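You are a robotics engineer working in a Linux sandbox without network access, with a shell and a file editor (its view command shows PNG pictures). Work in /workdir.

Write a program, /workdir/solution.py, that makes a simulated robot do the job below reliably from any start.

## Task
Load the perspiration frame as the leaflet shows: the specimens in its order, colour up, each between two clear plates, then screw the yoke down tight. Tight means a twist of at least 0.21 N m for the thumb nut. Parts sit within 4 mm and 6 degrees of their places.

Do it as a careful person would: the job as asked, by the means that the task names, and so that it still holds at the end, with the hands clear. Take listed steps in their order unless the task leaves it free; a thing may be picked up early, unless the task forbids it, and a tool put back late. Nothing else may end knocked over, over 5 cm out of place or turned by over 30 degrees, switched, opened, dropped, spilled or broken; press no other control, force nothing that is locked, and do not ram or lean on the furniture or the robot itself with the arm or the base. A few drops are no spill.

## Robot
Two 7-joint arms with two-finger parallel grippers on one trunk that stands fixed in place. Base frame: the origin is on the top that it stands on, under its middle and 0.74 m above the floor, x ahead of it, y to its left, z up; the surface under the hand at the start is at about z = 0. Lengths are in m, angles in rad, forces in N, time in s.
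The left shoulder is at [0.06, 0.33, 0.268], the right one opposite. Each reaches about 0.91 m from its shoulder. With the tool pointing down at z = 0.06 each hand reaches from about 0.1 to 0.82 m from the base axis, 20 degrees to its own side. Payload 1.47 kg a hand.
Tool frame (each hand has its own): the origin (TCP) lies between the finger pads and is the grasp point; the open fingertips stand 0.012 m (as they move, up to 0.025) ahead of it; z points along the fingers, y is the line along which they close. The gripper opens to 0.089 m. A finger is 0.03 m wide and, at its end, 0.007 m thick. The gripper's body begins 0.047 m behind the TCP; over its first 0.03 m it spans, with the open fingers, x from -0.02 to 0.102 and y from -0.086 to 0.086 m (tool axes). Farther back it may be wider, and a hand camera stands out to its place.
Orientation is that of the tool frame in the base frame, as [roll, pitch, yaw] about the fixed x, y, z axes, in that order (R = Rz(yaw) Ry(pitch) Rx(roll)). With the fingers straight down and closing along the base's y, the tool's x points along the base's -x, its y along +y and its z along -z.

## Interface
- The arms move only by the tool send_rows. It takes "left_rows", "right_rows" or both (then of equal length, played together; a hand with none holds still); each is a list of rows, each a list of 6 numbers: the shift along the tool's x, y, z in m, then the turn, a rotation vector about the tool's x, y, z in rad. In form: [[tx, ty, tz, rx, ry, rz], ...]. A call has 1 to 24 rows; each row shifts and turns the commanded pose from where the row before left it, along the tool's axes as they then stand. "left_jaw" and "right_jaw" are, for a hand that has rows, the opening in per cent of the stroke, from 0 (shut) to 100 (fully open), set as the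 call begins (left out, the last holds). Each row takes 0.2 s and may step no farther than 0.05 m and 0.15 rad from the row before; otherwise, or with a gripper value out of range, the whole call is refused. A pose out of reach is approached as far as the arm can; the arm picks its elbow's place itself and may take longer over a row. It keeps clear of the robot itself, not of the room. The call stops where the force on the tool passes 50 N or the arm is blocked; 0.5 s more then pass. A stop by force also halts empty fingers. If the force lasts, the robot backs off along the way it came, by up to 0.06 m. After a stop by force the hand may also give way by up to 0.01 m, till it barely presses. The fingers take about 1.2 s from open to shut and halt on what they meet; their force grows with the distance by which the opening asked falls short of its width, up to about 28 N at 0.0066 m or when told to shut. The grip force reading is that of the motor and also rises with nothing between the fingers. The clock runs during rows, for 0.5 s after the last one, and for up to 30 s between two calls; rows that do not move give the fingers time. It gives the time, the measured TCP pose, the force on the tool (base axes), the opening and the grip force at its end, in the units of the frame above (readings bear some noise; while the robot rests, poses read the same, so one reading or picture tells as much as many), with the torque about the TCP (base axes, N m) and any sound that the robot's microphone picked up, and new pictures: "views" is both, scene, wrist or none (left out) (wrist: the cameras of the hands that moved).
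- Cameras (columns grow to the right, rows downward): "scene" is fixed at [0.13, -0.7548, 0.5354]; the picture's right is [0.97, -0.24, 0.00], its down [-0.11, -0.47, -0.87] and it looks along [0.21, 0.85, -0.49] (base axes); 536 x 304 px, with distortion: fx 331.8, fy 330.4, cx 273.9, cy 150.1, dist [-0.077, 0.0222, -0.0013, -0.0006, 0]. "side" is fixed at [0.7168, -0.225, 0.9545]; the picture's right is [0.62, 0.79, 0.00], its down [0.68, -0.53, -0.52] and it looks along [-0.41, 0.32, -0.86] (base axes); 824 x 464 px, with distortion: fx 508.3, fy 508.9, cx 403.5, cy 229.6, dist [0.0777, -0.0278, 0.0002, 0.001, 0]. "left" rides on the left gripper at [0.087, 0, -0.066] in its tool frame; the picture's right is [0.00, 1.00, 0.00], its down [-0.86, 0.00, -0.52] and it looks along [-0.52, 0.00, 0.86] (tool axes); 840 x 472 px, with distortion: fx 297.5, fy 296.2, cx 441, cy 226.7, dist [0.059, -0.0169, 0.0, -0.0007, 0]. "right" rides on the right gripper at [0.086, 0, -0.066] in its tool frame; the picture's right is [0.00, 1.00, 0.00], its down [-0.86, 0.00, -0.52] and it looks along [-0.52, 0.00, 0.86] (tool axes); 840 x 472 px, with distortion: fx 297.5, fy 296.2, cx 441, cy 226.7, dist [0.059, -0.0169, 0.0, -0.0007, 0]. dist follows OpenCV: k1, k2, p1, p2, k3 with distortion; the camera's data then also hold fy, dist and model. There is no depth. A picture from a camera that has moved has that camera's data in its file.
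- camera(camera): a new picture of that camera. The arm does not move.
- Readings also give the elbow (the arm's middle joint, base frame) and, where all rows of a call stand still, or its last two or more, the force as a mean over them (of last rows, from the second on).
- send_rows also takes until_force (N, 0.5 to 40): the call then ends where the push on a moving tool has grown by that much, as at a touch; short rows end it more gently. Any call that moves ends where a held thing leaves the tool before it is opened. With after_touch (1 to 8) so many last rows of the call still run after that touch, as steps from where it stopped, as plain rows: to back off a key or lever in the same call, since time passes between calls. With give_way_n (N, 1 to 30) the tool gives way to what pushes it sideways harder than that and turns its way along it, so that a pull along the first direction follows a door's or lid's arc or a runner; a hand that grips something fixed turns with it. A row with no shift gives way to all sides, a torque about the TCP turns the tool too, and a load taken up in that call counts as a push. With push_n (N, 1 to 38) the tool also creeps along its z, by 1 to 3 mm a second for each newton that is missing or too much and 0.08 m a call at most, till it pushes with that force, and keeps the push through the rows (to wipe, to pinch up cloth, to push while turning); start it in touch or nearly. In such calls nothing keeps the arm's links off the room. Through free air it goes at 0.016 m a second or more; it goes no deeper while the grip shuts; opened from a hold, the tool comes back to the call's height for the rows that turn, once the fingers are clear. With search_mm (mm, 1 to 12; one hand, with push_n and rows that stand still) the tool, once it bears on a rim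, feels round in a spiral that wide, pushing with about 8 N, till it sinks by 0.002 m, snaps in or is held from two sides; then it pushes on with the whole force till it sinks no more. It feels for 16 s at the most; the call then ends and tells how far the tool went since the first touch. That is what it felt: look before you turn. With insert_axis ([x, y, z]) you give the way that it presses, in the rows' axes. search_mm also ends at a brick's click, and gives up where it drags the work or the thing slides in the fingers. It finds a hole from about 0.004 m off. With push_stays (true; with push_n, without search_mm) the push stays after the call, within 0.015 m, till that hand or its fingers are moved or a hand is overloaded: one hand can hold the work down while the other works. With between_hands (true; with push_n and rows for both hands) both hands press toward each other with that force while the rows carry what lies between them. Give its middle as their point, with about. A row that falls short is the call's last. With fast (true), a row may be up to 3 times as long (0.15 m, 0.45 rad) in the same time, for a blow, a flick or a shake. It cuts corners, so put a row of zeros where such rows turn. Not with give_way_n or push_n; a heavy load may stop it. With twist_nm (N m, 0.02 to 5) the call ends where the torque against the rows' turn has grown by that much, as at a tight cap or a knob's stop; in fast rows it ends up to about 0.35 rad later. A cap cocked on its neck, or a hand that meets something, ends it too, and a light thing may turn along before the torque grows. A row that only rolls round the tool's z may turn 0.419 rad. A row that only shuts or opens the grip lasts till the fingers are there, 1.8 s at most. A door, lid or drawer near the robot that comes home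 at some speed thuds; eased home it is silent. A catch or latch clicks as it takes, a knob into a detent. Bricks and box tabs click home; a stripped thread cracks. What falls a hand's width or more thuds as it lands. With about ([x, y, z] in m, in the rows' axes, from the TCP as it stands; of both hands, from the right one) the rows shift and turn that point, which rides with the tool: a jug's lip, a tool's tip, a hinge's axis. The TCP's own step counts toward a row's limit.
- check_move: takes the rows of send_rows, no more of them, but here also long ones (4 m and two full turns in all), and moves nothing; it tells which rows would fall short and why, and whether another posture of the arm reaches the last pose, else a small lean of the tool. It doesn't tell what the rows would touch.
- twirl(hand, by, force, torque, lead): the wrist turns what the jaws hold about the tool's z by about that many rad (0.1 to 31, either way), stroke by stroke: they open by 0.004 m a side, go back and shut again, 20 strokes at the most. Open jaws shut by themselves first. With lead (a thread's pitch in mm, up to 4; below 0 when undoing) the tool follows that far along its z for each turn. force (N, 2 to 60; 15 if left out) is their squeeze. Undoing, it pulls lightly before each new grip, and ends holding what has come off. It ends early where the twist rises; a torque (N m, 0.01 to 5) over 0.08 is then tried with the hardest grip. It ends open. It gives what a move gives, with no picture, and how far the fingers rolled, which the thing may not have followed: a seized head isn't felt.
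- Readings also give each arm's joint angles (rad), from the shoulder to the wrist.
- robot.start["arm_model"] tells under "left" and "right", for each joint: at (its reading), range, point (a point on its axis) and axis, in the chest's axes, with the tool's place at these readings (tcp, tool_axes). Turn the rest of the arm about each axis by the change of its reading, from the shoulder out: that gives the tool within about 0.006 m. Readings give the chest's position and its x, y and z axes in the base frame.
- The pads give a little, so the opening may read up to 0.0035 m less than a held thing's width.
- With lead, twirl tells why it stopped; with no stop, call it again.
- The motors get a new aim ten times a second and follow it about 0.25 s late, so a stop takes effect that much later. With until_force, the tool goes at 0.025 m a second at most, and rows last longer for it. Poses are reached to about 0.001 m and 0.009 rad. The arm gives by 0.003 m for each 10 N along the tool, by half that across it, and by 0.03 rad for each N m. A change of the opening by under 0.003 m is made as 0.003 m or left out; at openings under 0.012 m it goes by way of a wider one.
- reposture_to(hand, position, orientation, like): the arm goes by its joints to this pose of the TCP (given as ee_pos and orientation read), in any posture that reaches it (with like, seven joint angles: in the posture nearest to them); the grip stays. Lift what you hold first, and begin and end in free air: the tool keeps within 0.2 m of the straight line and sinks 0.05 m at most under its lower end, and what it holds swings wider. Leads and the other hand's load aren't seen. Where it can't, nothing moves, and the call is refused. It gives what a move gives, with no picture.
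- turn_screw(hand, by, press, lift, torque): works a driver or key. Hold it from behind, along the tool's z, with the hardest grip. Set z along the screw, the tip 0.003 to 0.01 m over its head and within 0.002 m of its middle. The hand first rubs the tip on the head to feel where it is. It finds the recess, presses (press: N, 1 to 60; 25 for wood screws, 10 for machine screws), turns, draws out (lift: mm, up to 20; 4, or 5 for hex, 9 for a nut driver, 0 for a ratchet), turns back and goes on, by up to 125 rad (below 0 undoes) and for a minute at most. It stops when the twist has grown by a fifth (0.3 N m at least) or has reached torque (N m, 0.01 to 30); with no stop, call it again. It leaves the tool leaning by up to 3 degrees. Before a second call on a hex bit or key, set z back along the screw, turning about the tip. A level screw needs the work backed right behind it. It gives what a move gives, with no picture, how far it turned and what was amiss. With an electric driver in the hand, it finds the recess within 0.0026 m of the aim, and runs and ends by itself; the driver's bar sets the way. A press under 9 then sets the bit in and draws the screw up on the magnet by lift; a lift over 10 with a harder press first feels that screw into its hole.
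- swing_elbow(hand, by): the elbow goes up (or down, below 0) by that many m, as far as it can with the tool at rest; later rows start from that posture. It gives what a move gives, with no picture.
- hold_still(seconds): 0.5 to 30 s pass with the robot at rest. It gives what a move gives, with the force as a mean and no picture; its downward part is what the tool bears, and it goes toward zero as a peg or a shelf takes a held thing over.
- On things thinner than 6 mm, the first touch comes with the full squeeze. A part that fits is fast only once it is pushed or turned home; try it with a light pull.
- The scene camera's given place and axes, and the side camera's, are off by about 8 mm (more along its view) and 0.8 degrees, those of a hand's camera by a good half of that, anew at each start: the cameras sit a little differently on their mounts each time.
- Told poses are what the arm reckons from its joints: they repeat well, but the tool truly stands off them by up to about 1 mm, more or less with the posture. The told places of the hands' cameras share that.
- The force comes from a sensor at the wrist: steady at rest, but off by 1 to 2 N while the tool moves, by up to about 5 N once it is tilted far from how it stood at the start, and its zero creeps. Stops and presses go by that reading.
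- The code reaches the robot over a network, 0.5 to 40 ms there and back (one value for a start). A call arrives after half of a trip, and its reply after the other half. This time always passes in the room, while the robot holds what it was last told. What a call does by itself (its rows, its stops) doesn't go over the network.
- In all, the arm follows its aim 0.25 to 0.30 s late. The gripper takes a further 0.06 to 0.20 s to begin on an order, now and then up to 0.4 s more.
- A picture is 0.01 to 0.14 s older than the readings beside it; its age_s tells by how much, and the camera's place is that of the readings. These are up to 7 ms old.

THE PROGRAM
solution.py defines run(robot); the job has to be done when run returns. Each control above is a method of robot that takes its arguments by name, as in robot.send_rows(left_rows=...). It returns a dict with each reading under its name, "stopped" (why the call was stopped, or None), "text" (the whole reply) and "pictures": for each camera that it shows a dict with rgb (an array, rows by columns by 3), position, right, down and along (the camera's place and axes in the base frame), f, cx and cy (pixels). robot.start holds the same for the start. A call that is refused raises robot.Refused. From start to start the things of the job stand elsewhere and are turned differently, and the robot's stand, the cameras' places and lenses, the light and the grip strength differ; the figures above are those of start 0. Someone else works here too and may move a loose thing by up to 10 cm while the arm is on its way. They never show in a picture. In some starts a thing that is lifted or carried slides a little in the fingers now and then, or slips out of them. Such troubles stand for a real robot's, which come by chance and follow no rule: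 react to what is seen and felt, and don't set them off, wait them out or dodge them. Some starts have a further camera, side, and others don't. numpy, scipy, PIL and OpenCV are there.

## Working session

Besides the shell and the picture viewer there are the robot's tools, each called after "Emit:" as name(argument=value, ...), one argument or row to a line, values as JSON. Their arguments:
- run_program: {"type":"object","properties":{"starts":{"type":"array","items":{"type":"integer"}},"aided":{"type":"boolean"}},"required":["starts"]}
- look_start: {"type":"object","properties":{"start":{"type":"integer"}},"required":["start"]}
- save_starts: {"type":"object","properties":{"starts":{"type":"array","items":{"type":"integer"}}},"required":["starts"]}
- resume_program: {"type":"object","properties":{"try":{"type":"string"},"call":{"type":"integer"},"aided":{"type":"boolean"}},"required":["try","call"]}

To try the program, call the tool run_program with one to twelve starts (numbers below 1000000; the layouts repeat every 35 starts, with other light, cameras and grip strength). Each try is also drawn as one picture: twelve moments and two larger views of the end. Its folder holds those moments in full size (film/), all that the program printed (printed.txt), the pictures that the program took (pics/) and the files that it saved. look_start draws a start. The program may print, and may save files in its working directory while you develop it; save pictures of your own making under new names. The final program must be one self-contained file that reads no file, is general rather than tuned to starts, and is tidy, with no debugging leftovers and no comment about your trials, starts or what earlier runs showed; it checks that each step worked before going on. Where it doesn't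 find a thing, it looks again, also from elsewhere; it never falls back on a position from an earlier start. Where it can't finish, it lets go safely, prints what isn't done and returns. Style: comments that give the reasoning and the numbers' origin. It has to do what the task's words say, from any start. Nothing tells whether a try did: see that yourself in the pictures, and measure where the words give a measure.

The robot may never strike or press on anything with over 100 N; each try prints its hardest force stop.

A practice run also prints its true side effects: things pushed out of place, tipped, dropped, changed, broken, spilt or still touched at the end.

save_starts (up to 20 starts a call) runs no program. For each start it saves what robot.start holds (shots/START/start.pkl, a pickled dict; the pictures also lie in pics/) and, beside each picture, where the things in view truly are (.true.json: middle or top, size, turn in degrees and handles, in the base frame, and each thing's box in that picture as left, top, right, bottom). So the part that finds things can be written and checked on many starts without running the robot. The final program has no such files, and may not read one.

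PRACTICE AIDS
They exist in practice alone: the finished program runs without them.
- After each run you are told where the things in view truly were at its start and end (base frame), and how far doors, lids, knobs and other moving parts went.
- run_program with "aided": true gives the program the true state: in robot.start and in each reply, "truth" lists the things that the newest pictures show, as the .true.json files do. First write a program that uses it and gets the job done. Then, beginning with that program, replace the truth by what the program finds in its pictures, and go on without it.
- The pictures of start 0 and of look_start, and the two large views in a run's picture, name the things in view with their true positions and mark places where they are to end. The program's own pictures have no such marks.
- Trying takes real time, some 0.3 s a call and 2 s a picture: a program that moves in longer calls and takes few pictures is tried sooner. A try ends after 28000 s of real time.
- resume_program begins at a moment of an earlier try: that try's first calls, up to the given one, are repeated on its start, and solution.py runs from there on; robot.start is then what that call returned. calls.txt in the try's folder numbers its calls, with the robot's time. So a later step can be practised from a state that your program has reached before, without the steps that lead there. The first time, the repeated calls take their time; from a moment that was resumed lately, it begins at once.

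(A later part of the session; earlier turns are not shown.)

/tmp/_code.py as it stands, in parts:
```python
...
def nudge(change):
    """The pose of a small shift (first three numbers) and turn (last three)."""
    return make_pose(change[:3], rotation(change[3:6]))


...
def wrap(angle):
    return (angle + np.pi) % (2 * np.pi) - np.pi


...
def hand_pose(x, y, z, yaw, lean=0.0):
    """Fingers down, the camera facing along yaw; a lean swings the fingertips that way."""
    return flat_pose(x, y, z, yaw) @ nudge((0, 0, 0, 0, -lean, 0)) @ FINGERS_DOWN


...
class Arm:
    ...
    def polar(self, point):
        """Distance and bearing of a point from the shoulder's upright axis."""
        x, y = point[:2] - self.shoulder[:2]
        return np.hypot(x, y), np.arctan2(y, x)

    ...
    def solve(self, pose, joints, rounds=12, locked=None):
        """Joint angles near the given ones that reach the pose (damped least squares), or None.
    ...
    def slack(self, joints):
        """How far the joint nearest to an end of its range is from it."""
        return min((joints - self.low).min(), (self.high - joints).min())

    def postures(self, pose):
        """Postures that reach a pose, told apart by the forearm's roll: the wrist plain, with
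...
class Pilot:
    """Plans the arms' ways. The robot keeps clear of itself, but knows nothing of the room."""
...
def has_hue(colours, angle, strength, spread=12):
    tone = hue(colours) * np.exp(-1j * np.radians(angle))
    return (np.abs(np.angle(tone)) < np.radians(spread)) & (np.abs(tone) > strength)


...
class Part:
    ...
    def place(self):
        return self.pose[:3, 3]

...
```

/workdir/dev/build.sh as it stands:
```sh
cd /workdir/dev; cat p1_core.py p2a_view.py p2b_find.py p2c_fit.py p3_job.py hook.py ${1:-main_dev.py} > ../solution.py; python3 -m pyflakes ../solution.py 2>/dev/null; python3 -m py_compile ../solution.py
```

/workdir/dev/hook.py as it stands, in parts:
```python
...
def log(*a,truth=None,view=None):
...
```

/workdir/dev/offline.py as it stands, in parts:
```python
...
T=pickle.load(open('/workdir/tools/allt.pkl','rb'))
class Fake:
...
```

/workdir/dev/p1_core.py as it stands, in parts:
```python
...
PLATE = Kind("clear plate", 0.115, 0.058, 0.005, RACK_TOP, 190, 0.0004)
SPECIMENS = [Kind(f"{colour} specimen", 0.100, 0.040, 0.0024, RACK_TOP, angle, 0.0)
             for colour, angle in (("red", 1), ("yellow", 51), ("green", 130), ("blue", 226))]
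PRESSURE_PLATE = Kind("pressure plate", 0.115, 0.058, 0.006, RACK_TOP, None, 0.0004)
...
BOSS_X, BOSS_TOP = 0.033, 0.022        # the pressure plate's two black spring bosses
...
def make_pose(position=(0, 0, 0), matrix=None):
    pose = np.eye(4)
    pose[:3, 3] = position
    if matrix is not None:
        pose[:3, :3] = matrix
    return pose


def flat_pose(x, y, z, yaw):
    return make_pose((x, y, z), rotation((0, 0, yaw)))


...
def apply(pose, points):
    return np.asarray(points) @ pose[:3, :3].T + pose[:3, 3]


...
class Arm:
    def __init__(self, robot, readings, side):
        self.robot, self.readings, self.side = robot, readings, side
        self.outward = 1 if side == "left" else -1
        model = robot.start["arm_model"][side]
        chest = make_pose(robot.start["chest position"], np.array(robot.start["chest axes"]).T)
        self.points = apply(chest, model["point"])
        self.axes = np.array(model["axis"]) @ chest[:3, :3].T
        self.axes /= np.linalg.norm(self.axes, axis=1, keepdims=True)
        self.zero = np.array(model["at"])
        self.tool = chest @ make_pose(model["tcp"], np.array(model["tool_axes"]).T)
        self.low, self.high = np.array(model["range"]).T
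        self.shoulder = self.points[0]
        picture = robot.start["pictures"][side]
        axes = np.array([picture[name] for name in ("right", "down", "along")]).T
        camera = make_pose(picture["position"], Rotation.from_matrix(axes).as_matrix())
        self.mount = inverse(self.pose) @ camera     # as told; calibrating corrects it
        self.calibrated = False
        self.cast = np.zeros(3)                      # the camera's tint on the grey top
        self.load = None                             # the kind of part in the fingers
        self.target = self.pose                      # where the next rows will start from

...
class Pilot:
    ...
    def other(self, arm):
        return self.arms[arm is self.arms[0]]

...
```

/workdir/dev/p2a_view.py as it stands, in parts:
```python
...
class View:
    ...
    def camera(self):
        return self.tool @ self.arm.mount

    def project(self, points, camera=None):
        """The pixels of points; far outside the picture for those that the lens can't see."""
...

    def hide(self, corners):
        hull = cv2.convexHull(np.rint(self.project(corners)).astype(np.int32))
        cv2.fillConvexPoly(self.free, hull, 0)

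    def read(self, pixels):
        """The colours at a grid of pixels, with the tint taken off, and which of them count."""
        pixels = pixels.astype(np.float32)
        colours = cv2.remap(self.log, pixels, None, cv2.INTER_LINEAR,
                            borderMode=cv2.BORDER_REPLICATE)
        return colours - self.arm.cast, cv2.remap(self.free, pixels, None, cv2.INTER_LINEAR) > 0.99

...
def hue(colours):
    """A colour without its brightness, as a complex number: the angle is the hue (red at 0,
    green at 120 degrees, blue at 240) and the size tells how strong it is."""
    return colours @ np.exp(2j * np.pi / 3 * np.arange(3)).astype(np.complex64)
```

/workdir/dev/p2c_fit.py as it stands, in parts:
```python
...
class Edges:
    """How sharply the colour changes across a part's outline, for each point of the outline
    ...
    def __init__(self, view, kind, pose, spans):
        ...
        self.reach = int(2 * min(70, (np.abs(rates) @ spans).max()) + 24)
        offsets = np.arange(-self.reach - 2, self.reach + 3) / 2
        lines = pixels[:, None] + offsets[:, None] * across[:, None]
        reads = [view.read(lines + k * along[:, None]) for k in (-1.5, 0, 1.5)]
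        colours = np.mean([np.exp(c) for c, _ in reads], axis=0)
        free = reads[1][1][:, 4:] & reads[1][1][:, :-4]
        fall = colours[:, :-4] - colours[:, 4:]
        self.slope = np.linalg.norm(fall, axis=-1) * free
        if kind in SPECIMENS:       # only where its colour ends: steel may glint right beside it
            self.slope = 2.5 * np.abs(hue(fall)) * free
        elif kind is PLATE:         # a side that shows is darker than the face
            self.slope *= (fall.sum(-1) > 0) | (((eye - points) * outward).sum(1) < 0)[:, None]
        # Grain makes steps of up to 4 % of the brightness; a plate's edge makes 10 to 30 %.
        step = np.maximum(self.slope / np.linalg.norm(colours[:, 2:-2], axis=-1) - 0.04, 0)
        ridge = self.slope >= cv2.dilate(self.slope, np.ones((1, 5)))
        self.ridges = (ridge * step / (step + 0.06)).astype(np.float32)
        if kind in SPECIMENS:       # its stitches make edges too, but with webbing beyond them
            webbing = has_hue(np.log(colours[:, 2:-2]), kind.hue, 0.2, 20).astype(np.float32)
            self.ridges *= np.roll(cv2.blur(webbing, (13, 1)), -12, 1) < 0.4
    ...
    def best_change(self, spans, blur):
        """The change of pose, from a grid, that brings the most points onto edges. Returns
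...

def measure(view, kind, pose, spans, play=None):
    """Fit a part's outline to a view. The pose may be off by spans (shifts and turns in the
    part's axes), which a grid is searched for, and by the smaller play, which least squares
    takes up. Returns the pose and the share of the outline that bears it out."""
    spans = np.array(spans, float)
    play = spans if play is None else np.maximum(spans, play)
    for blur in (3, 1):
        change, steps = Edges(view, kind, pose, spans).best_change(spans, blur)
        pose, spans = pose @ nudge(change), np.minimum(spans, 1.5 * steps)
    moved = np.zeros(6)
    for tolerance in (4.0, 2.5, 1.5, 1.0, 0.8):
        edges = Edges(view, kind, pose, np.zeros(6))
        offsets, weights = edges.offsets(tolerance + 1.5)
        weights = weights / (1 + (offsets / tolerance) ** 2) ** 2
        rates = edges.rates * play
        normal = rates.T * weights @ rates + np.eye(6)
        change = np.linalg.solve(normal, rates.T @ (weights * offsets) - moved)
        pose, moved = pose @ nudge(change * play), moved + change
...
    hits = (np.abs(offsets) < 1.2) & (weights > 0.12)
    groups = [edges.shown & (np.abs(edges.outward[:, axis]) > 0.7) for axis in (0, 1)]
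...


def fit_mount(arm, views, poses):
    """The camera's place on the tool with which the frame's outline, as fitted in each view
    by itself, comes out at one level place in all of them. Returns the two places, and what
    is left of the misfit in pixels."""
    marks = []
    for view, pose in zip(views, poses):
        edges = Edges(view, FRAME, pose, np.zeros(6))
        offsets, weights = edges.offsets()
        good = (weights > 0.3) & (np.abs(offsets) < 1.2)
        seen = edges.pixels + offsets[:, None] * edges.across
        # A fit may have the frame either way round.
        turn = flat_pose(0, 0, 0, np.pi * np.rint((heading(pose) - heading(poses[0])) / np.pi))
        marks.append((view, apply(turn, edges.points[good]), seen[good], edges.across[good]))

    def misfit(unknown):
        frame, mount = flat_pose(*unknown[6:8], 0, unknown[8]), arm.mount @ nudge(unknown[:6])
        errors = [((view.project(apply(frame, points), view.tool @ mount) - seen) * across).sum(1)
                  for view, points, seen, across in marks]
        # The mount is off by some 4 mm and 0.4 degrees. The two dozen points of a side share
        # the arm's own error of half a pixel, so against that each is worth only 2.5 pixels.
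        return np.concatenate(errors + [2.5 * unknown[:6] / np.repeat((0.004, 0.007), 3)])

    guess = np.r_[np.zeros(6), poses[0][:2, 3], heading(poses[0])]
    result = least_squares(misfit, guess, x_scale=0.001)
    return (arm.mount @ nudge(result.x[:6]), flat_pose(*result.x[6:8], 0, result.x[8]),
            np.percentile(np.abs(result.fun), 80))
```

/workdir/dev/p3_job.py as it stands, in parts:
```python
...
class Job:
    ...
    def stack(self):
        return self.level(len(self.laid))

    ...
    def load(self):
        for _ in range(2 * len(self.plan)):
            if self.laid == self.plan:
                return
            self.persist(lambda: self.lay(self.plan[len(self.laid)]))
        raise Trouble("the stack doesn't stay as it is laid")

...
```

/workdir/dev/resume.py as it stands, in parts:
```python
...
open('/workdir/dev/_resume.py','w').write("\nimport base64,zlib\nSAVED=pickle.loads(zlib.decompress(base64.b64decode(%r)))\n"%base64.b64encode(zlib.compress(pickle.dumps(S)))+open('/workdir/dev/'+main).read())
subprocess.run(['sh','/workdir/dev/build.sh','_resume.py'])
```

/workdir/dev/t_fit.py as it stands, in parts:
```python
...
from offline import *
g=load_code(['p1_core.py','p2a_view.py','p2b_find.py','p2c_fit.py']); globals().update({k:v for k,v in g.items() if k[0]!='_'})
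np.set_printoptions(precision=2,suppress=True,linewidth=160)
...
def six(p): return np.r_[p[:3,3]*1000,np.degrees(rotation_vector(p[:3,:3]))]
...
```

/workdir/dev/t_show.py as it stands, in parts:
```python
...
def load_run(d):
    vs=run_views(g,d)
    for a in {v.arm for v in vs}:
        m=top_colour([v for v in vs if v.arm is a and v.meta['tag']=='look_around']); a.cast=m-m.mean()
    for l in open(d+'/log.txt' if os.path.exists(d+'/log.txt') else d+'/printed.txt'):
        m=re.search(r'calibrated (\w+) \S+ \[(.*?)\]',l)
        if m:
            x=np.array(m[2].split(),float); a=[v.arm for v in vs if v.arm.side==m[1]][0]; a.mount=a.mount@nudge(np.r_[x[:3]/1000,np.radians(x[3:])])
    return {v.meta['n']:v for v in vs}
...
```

```bash
cd /workdir && python3 - <<'E'
s=open('/tmp/p2c.bak').read()
old=s[s.index("        if kind in SPECIMENS:       # only where its colour ends"):s.index("        elif kind is PLATE:")]
new='''        if kind in SPECIMENS:       # mostly where its colour ends: steel may glint beside it
            self.slope = 1.5 * np.abs(hue(fall)) * free + 0.2 * self.slope
'''
s=s.replace(old,new)
open('/workdir/dev/p2c_fit.py','w').write(s)
E
cat > dev/p2d_fallen.py <<'E'


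# ----------------------------------------------------------------------------------------------
# Finding a part that has fallen, and may lie tilted on anything
# ----------------------------------------------------------------------------------------------
def corners(length, width, low, high):
    return np.array(list(itertools.product((length / 2, -length / 2), (width / 2, -width / 2),
                                           (low, high))))


class Clues:
    """What a view says for and against poses of a part, as maps that are quick to read."""

    def __init__(self, view, kind, others):
        self.view, self.kind = view, kind
        colours = view.log - view.arm.cast
        strength = np.abs(hue(colours))
        if kind is PLATE:           # against it speaks only the bare top; the rest may shine through
            bare = (strength < 0.08) & (colours.mean(-1) < view.arm.shade + 0.35)
            face = np.where(has_hue(colours, kind.hue, 0.08, 20) & (strength < 0.5), 1, -0.1 - bare)
        elif kind is PRESSURE_PLATE:
            face = np.where(strength < 0.1, (colours.mean(-1) - view.arm.shade) / 0.5 - 0.4, -1)
        else:
            face = np.where(has_hue(colours, kind.hue, 0.25), 1, -1)
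        ceiling = np.ones(face.shape, np.float32)
        for box in others:          # their colours are accounted for
            cv2.fillConvexPoly(ceiling, view.hull(box), 0.1)
        self.face = face.clip(-1, ceiling).astype(np.float32) * view.free
        self.dark = np.clip((view.arm.shade - colours.mean(-1)) / 0.2, -1, 1) * (strength < 0.1)
        slopes = np.stack([cv2.Sobel(view.log, -1, 1 - axis, axis, scale=0.25) for axis in (0, 1)])
        turned = [np.linalg.norm(np.tensordot((-np.sin(a), np.cos(a)), slopes, 1), axis=-1) / 3 ** 0.5
                  for a in np.arange(8) * np.pi / 8]
        free = cv2.erode(view.free, np.ones((3, 3)))
        self.sharp = [np.clip((turned[k] - 0.7 * turned[k - 4] - 0.03) / 0.08, 0, 1) * free
                      for k in range(8)]
        self.edges = None
        along = np.linspace(-0.4, 0.4, 6)
        outline = [(side, k) for side in (-0.5, 0.5) for k in along]
        outline += [(k, side) for side, k in outline]
        inside = list(itertools.product(along, (-0.3, 0.3)))
        self.points = np.c_[np.array(outline + inside) * (kind.length, kind.width),
                            np.full(36, kind.thickness)]
        if kind is PRESSURE_PLATE:
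            self.points = np.vstack([self.points, [(x, 0, BOSS_TOP) for x in (BOSS_X, -BOSS_X)]])

    def blur(self, radius):
        wide = np.ones((2 * (radius // 2) + 1,) * 2)
        self.edges = np.stack([cv2.GaussianBlur(cv2.dilate(edge, wide), (0, 0), radius / 2)
                               for edge in self.sharp])

    def score(self, places, turns):
        """Up to 1 for an outline that lies on edges of its own direction, and as much for a
        face that covers the part's colour and no other."""
        pixels = self.view.project(self.points @ turns.transpose(0, 2, 1) + places[:, None])
        column, row = np.rint(pixels).astype(int).clip(0, np.subtract(self.face.shape, 1)[::-1]).T
        runs = pixels[:, 5:24:6] - pixels[:, 0:24:6]
        direction = np.rint(np.arctan2(runs[..., 1], runs[..., 0]) * 8 / np.pi).astype(int) % 8
        sides = self.edges[direction.T.repeat(6, 0), row[:24], column[:24]].reshape(4, 6, -1).mean(1)
        sight = self.view.camera[:3, 3] - places
        facing = (turns[:, :, 2] * sight).sum(1) / np.linalg.norm(sight, axis=1)
        face = self.face[row[24:36], column[24:36]].mean(0)
        if self.kind is PRESSURE_PLATE:
            face = (face + self.dark[row[36:], column[36:]].mean(0)) / 2
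        return (0.75 * sides.mean(0) + 0.25 * sides.min(0) + face) * facing.clip(0.01) ** 0.5


def locate(views, kind, place, others, hints=()):
    """Poses of a part within 0.15 m of a place that all the views agree on, the best first.
    Random poses are scored on blurred edges, and the best climb on ever sharper ones."""
    clues = [Clues(view, kind, others) for view in views]
    dice = np.random.default_rng(0)
    box = corners(kind.length, kind.width, 0, kind.thickness)
    lowest = lambda turns: (turns[:, 2] @ box.T).min(1)

    def score(places, turns):
        return sum(clue.score(places, turns) for clue in clues) / len(clues)

    count = 60000
    tilts = dice.normal(size=(count, 3)) * dice.choice((0.03, 0.2, 0.5), (count, 1)) * (1, 1, 0)
    yaws = dice.uniform(0, np.pi, (count, 1)) * (0, 0, 1)
    turns = (Rotation.from_rotvec(tilts) * Rotation.from_rotvec(yaws)).as_matrix()
    places = np.c_[place[:2] + dice.uniform(-0.15, 0.15, (count, 2)),
                   0.07 * dice.random(count) ** 2 - lowest(turns)]
    for number, hint in enumerate(hints):
        places[number], turns[number] = hint[:3, 3], hint[:3, :3]
    for radius, keep, step in ((9, 300, 0.006), (5, 120, 0.003), (3, 60, 0.0015), (1, 30, 0.0007)):
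        for clue in clues:
            clue.blur(radius)
        scores = score(places, turns)
        scores[:len(hints)] += 10
        best = np.argsort(-scores)[:keep]
        places, turns = places[best], turns[best]
        for _ in range(10):
            moves = dice.normal(size=(keep, 24, 6)) * step * dice.random((keep, 24, 1))
            moves[:, 0] = 0
            spins = Rotation.from_rotvec(moves[..., 3:].reshape(-1, 3) * (45, 25, 20)).as_matrix()
            new_turns = turns.repeat(24, 0) @ spins
            new_places = (places[:, None] + moves[..., :3]).reshape(-1, 3)
            new_places[:, 2] = np.maximum(new_places[:, 2], -0.002 - lowest(new_turns))
            scores = score(new_places, new_turns).reshape(keep, 24)
            best = scores.argmax(1) + 24 * np.arange(keep)
            places, turns = new_places[best], new_turns[best]
    scores = scores.max(1)
    return [Part(kind, make_pose(places[k], turns[k]), scores[k], fallen=True)
            for k in np.argsort(-scores)]
E
python3 - <<'E'
import re
p='/workdir/dev/p2a_view.py'; s=open(p).read()
s=s.replace('''    def hide(self, corners):
        hull = cv2.convexHull(np.rint(self.project(corners)).astype(np.int32))
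        cv2.fillConvexPoly(self.free, hull, 0)
''','''    def hull(self, points):
        return cv2.convexHull(np.rint(self.project(points)).astype(np.int32))

    def hide(self, points):
        cv2.fillConvexPoly(self.free, self.hull(points), 0)
''')
open(p,'w').write(s)
p='/workdir/dev/p1_core.py'; s=open(p).read()
s=s.replace('''        self.load = None                             # the kind''','''        self.shade = None                            # and how bright that is to it
        self.load = None                             # the kind''')
open(p,'w').write(s)
for p in('/workdir/dev/build.sh',):
    s=open(p).read().replace('p2c_fit.py','p2c_fit.py p2d_fallen.py'); open(p,'w').write(s)
p='/workdir/dev/t_fit.py'; s=open(p).read().replace("'p2c_fit.py'])","'p2c_fit.py','p2d_fallen.py'])"); open(p,'w').write(s)
p='/workdir/dev/t_show.py'; s=open(p).read().replace("a.cast=m-m.mean()","a.cast=m-m.mean(); a.shade=m.mean()"); open(p,'w').write(s)
E
cat > dev/t_loc0.py <<'E'
import sys; sys.path.insert(0,'/workdir/dev')
from t_show import *
for d,ns,kind,place in(('024_start6',(326,329),PLATE,(.293,.208,0)),('024_start6',(304,307),PLATE,(.214,.468,0)),('024_start5',(390,393),PLATE,(.401,.126,0))):
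    V=load_run('/workdir/runs/'+d); ns=[max(n for n in V if n<=m) for m in ns]; vs=[V[n] for n in ns]
    tr=vs[-1].meta['truth']; P=[t for t in tr if t['name']=='acrylic plate']
    print(ns,[(t['centre'],t['yaw']) for t in P])
    f={'024_start6':lambda t:np.hypot(t['centre'][0]-place[0],t['centre'][1]-place[1])<.06 and t['centre'][2]<.016}.get(d,lambda t:t['centre'][2]==max(u['centre'][2] for u in P))
    others=[apply(flat_pose(*t['centre'][:2],t['foot_top_z'][0],np.radians(t['yaw'])),corners(.12,.063,0,.006)) for t in P if not f(t)]
    t0=time.time(); r=locate(vs,kind,np.array(place),others); print(time.time()-t0)
    for p in r[:4]+r[-1:]: print('  ',round(p.score,2),six(p.pose))
    print([np.median(v.log[100:300,100:700].mean(-1))-v.arm.shade for v in vs])
E
python3 dev/t_loc0.py
```

```text
[326, 329] [([0.242, 0.382, 0.015], 19.0), ([0.299, 0.256, 0.003], 12.0), ([0.277, 0.165, 0.031], 11.0), ([0.277, 0.166, 0.024], 11.0), ([0.277, 0.166, 0.017], 11.0)]
5.403790473937988
   1.82 [299.54 254.61  -0.25  -0.04  -0.04  11.72]
   1.82 [ 299.63  254.47   -0.41   -0.69   -0.85 -168.28]
   1.81 [300.11 254.52   1.3    2.57  -0.74  11.26]
   1.81 [300.12 254.57   1.57   2.05  -1.3   11.05]
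   1.59 [300.97 253.73   6.63  11.54  -1.94  10.05]
[np.float64(-0.018845796585083008), np.float64(0.04300856590270996)]
[304, 307] [([0.242, 0.382, 0.015], 19.0), ([0.214, 0.47, 0.015], 18.0), ([0.277, 0.165, 0.031], 11.0), ([0.277, 0.166, 0.024], 11.0), ([0.277, 0.166, 0.017], 11.0)]
5.137848854064941
   1.46 [212.01 470.08   4.79  -4.25   3.82  16.07]
   1.46 [213.01 469.62   4.3   -0.95   2.53  17.5 ]
   1.46 [212.77 469.25   5.05  -5.45   2.51  17.34]
   1.46 [212.32 469.09   3.57  -3.1    3.76  17.8 ]
   1.42 [216.32 473.24  15.3    1.31  -2.11  17.19]
[np.float64(-0.051462014516194365), np.float64(0.009265104929606416)]
[390, 393] [([0.401, 0.127, 0.031], 1.0), ([0.4, 0.127, 0.046], 1.0), ([0.401, 0.127, 0.038], 1.0), ([0.401, 0.127, 0.024], 1.0), ([0.401, 0.126, 0.016], 1.0)]
4.473851203918457
   0.67 [403.84 139.67  19.25  -6.95  12.02 178.76]
   0.66 [ 404.21  140.8    16.66   -2.41   -7.29 -177.42]
   0.65 [404.48 140.85  16.08  -6.82   3.01   1.58]
   0.64 [405.25 142.13  11.65  -4.82   0.33   2.01]
   0.54 [ 405.42  129.14   13.77   -4.31   10.75 -175.68]
[np.float64(-0.044365008672078154), np.float64(0.08049623171488474)]
```

```bash
cd /workdir && cat > dev/t_far.py <<'E'
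import sys; sys.path.insert(0,'/workdir/dev')
from t_show import *
st=pickle.load(open('/workdir/shots/0/start.pkl','rb')); P=Pilot(Fake(st))
print(type(T),list(T)[:3]); 
for s in range(35):
    for t in T[s]:
        if t['name'] in('leaflet','plate rest'):
            if s in(4,10,22): print('   ',s,t['name'],t['centre'],t['yaw'],t['size'])
            continue
        c=np.array(t['centre']); r=[a.polar(c) for a in P.arms]; k=int(np.argmin([x[0] for x in r]))
        if r[k][0]>.66 or s in(4,10,22) and t['name']=='frame base':
            a=P.arms[k]; out=[]
            for z in(.035,.065,.14):
                for lean in np.radians(np.arange(0,60,2)):
                    p=hand_pose(*c[:2],z,r[k][1],lean)
                    if any(a.slack(q)>.05 for q in a.postures(p)[:1]): out.append(round(np.degrees(lean))); break
            print(s,t['name'],c[:2],a.side,'r %.3f (other %.2f)'%(r[k][0],r[1-k][0]),'axis-bearing %.0f'%np.degrees(wrap(2*(np.radians(t['yaw'])-r[k][1]))/2),'lean',out)
E
python3 dev/t_far.py
```

```text
<class 'dict'> [0, 1, 2]
4 frame base [ 0.53 -0.11] right r 0.514 (other 0.64) axis-bearing 79 lean [0, 0, 0]
4 webbing specimen [ 0.82 -0.09] right r 0.794 (other 0.87) axis-bearing -89 lean [20, 18, 20]
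4 webbing specimen [ 0.89 -0.07] right r 0.867 (other 0.92) axis-bearing -89 lean [46, 44, 42]
4 webbing specimen [ 0.75 -0.12] right r 0.721 (other 0.82) axis-bearing -89 lean [0, 0, 2]
4 thumb nut [0.72 0.04] left r 0.725 (other 0.76) axis-bearing 23 lean [0, 2, 4]
    4 plate rest [0.263, 0.129, 0.006] 0.0 [0.28, 0.078, 0.012]
    4 plate rest [0.287, -0.128, 0.006] 19.0 [0.28, 0.078, 0.012]
10 frame base [ 0.46 -0.15] right r 0.436 (other 0.63) axis-bearing -31 lean [0, 0, 0]
10 webbing specimen [ 0.76 -0.07] right r 0.749 (other 0.80) axis-bearing 69 lean [6, 6, 8]
10 webbing specimen [ 0.83 -0.07] right r 0.818 (other 0.87) axis-bearing 71 lean [28, 24, 26]
10 webbing specimen [ 0.69 -0.07] right r 0.682 (other 0.74) axis-bearing 67 lean [0, 0, 0]
    10 leaflet [0.578, 0.3, 0.133] -1.0 [0.42, 0.193, 0.265]
    10 plate rest [0.204, 0.119, 0.006] 2.0 [0.28, 0.078, 0.012]
22 frame base [ 0.43 -0.  ] right r 0.497 (other 0.50) axis-bearing -38 lean [0, 0, 0]
22 acrylic plate [0.78 0.18] left r 0.732 (other 0.88) axis-bearing -76 lean [2, 2, 4]
22 acrylic plate [ 0.71 -0.11] right r 0.687 (other 0.79) axis-bearing 62 lean [0, 0, 0]
22 acrylic plate [ 0.8  -0.13] right r 0.767 (other 0.87) axis-bearing 65 lean [12, 12, 12]
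    22 leaflet [0.382, -0.306, 0.133] -178.0 [0.42, 0.193, 0.265]
    22 plate rest [0.712, -0.112, 0.006] 170.0 [0.28, 0.078, 0.012]
```

```bash
cd /workdir && cp -r dev /tmp/dev_bak_2 && python3 - <<'E'
p='dev/p2c_fit.py'; s=open(p).read()
a=s.index("def measure(view"); b=s.index("def fit_mount")
s=s[:a]+'''def polish(views, kind, pose, play):
    """Draw a part's outline onto the edges next to it, by least squares within the play. Returns
    the pose and the share of the outline that bears it out."""
    moved, play = np.zeros(6), np.array(play, float)
    for tolerance in (4.0, 2.5, 1.5, 1.0, 0.8):
        edges = [Edges(view, kind, pose, np.zeros(6)) for view in views]
        offsets, weights = np.hstack([e.offsets(tolerance + 1.5) for e in edges])
        weights = weights / (1 + (offsets / tolerance) ** 2) ** 2
        rates = np.vstack([e.rates for e in edges]) * play
        normal = rates.T * weights @ rates + np.eye(6)
        change = np.linalg.solve(normal, rates.T @ (weights * offsets) - moved)
        pose, moved = pose @ nudge(change * play), moved + change
    # Both the length and the width have to be borne out, by eight points each at the least.
    hits = (np.abs(offsets) < 1.2) & (weights > 0.12)
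    groups = np.vstack([e.shown[:, None] & (np.abs(e.outward[:, :2]) > 0.7) for e in edges]).T
    return pose, min(hits[group].sum() / max(8, group.sum()) for group in groups)


def measure(view, kind, pose, spans, play=(0,) * 6):
    """Fit a part's outline to a view. The pose may be off by spans (shifts and turns in the
    part's axes), which a grid is searched for, and by the smaller play."""
    spans, play = np.array(spans, float), np.maximum(spans, play)
    for blur in (3, 1):
        change, steps = Edges(view, kind, pose, spans).best_change(spans, blur)
        pose, spans = pose @ nudge(change), np.minimum(spans, 1.5 * steps)
    return polish([view], kind, pose, play)


'''+s[b:]
open(p,'w').write(s)

p='dev/p2d_fallen.py'; s=open(p).read()
a=s.index("def locate(")
s=s[:a]+'''def locate(views, kind, place, others, ground, hints):
    """The pose of a part within 0.15 m of a place that all the views agree on, or None. Random
    poses that keep above the ground are scored on blurred edges, and the best of them climb on
    ever sharper ones. The hints are likely poses, which are weighed in any case."""
    clues = [Clues(view, kind, others) for view in views]
    dice = np.random.default_rng(0)
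    underside = np.array(list(itertools.product(*np.outer((kind.length, kind.width),
                                                          (-0.5, 0, 0.5)), [0])))

    def height(places, turns):
        points = underside @ turns.transpose(0, 2, 1) + places[:, None]
        return (points[..., 2] - ground(points)).min(1)

    def score(places, turns):
        return sum(clue.score(places, turns) for clue in clues) / len(clues)

    count = 50000
    tilts = dice.normal(size=(count, 3)) * dice.choice((0.03, 0.2, 0.5), (count, 1)) * (1, 1, 0)
    yaws = dice.uniform(0, np.pi, (count, 1)) * (0, 0, 1)
    turns = (Rotation.from_rotvec(tilts) * Rotation.from_rotvec(yaws)).as_matrix()
    places = np.c_[place[:2] + dice.uniform(-0.15, 0.15, (count, 2)), np.zeros(count)]
    places[:, 2] = 0.06 * dice.random(count) ** 3 - height(places, turns)
    for radius, keep, step in ((9, 240, 0.006), (5, 120, 0.003), (3, 60, 0.002), (1, 40, 0.001)):
        for clue in clues:
            clue.blur(radius)
        best = np.argsort(-score(places, turns))[:keep]
        places, turns = places[best], turns[best]
        for _ in range(10):
            moves = dice.normal(size=(keep, 24, 6)) * step * dice.random((keep, 24, 1))
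            moves[:, 0] = 0
            spins = Rotation.from_rotvec(moves[..., 3:].reshape(-1, 3) * (45, 25, 20))
            turns = turns.repeat(24, 0) @ spins.as_matrix()
            places = (places[:, None] + moves[..., :3]).reshape(-1, 3)
            places[:, 2] += np.maximum(0, -0.002 - height(places, turns))
            best = score(places, turns).reshape(keep, 24).argmax(1) + 24 * np.arange(keep)
            places, turns = places[best], turns[best]
    poses = list(hints)
    for k in np.argsort(-score(places, turns)):
        if all(np.linalg.norm(places[k] - p[:3, 3]) + 0.05 * np.linalg.norm(turns[k, :, 2] - p[:3, 2])
               > 0.004 for p in poses):
            poses.append(make_pose(places[k], turns[k]))
    found = []
    for pose in poses[:len(hints) + 8]:
        pose, support = polish(views, kind, pose, (.002, .002, .002, .05, .03, .03))
        single = pose[None, :3, 3], pose[None, :3, :3]
        log('    cand', round(support, 2), round(score(*single)[0], 2), six(pose)[:3], np.degrees(np.arcsin(pose[2, :2])))  #DBG
        if height(*single) > -0.003:
            found.append(Part(kind, pose, support + score(*single)[0], fallen=True))
    return max(found, key=lambda part: part.score, default=None)
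'''
open(p,'w').write(s)
E
grep -n "def measure" -B2 -A3 dev/p2c_fit.py | head; grep -n "log(" dev/p2b_find.py | head -3; grep -n "log" dev/offline.py dev/t_fit.py | head
```

```text
121-
122-
123:def measure(view, kind, pose, spans, play=(0,) * 6):
124-    """Fit a part's outline to a view. The pose may be off by spans (shifts and turns in the
125-    part's axes), which a grid is searched for, and by the smaller play."""
126-    spans, play = np.array(spans, float), np.maximum(spans, play)
228:    log('  read', strength.round(3).tolist())  #DBG
dev/offline.py:13:    L=pickle.load(open(d+'/log.pkl','rb')); st0=pickle.load(open('/workdir/shots/0/start.pkl','rb'))
dev/offline.py:21:def bgr(v): return np.clip(np.exp(v.log)-12,0,255).astype(np.uint8)[...,::-1].copy()
dev/t_fit.py:12:    L=pickle.load(open(d+'/log.pkl','rb')); st=pickle.load(open('/workdir/shots/0/start.pkl','rb')); rd=dict(st)
```

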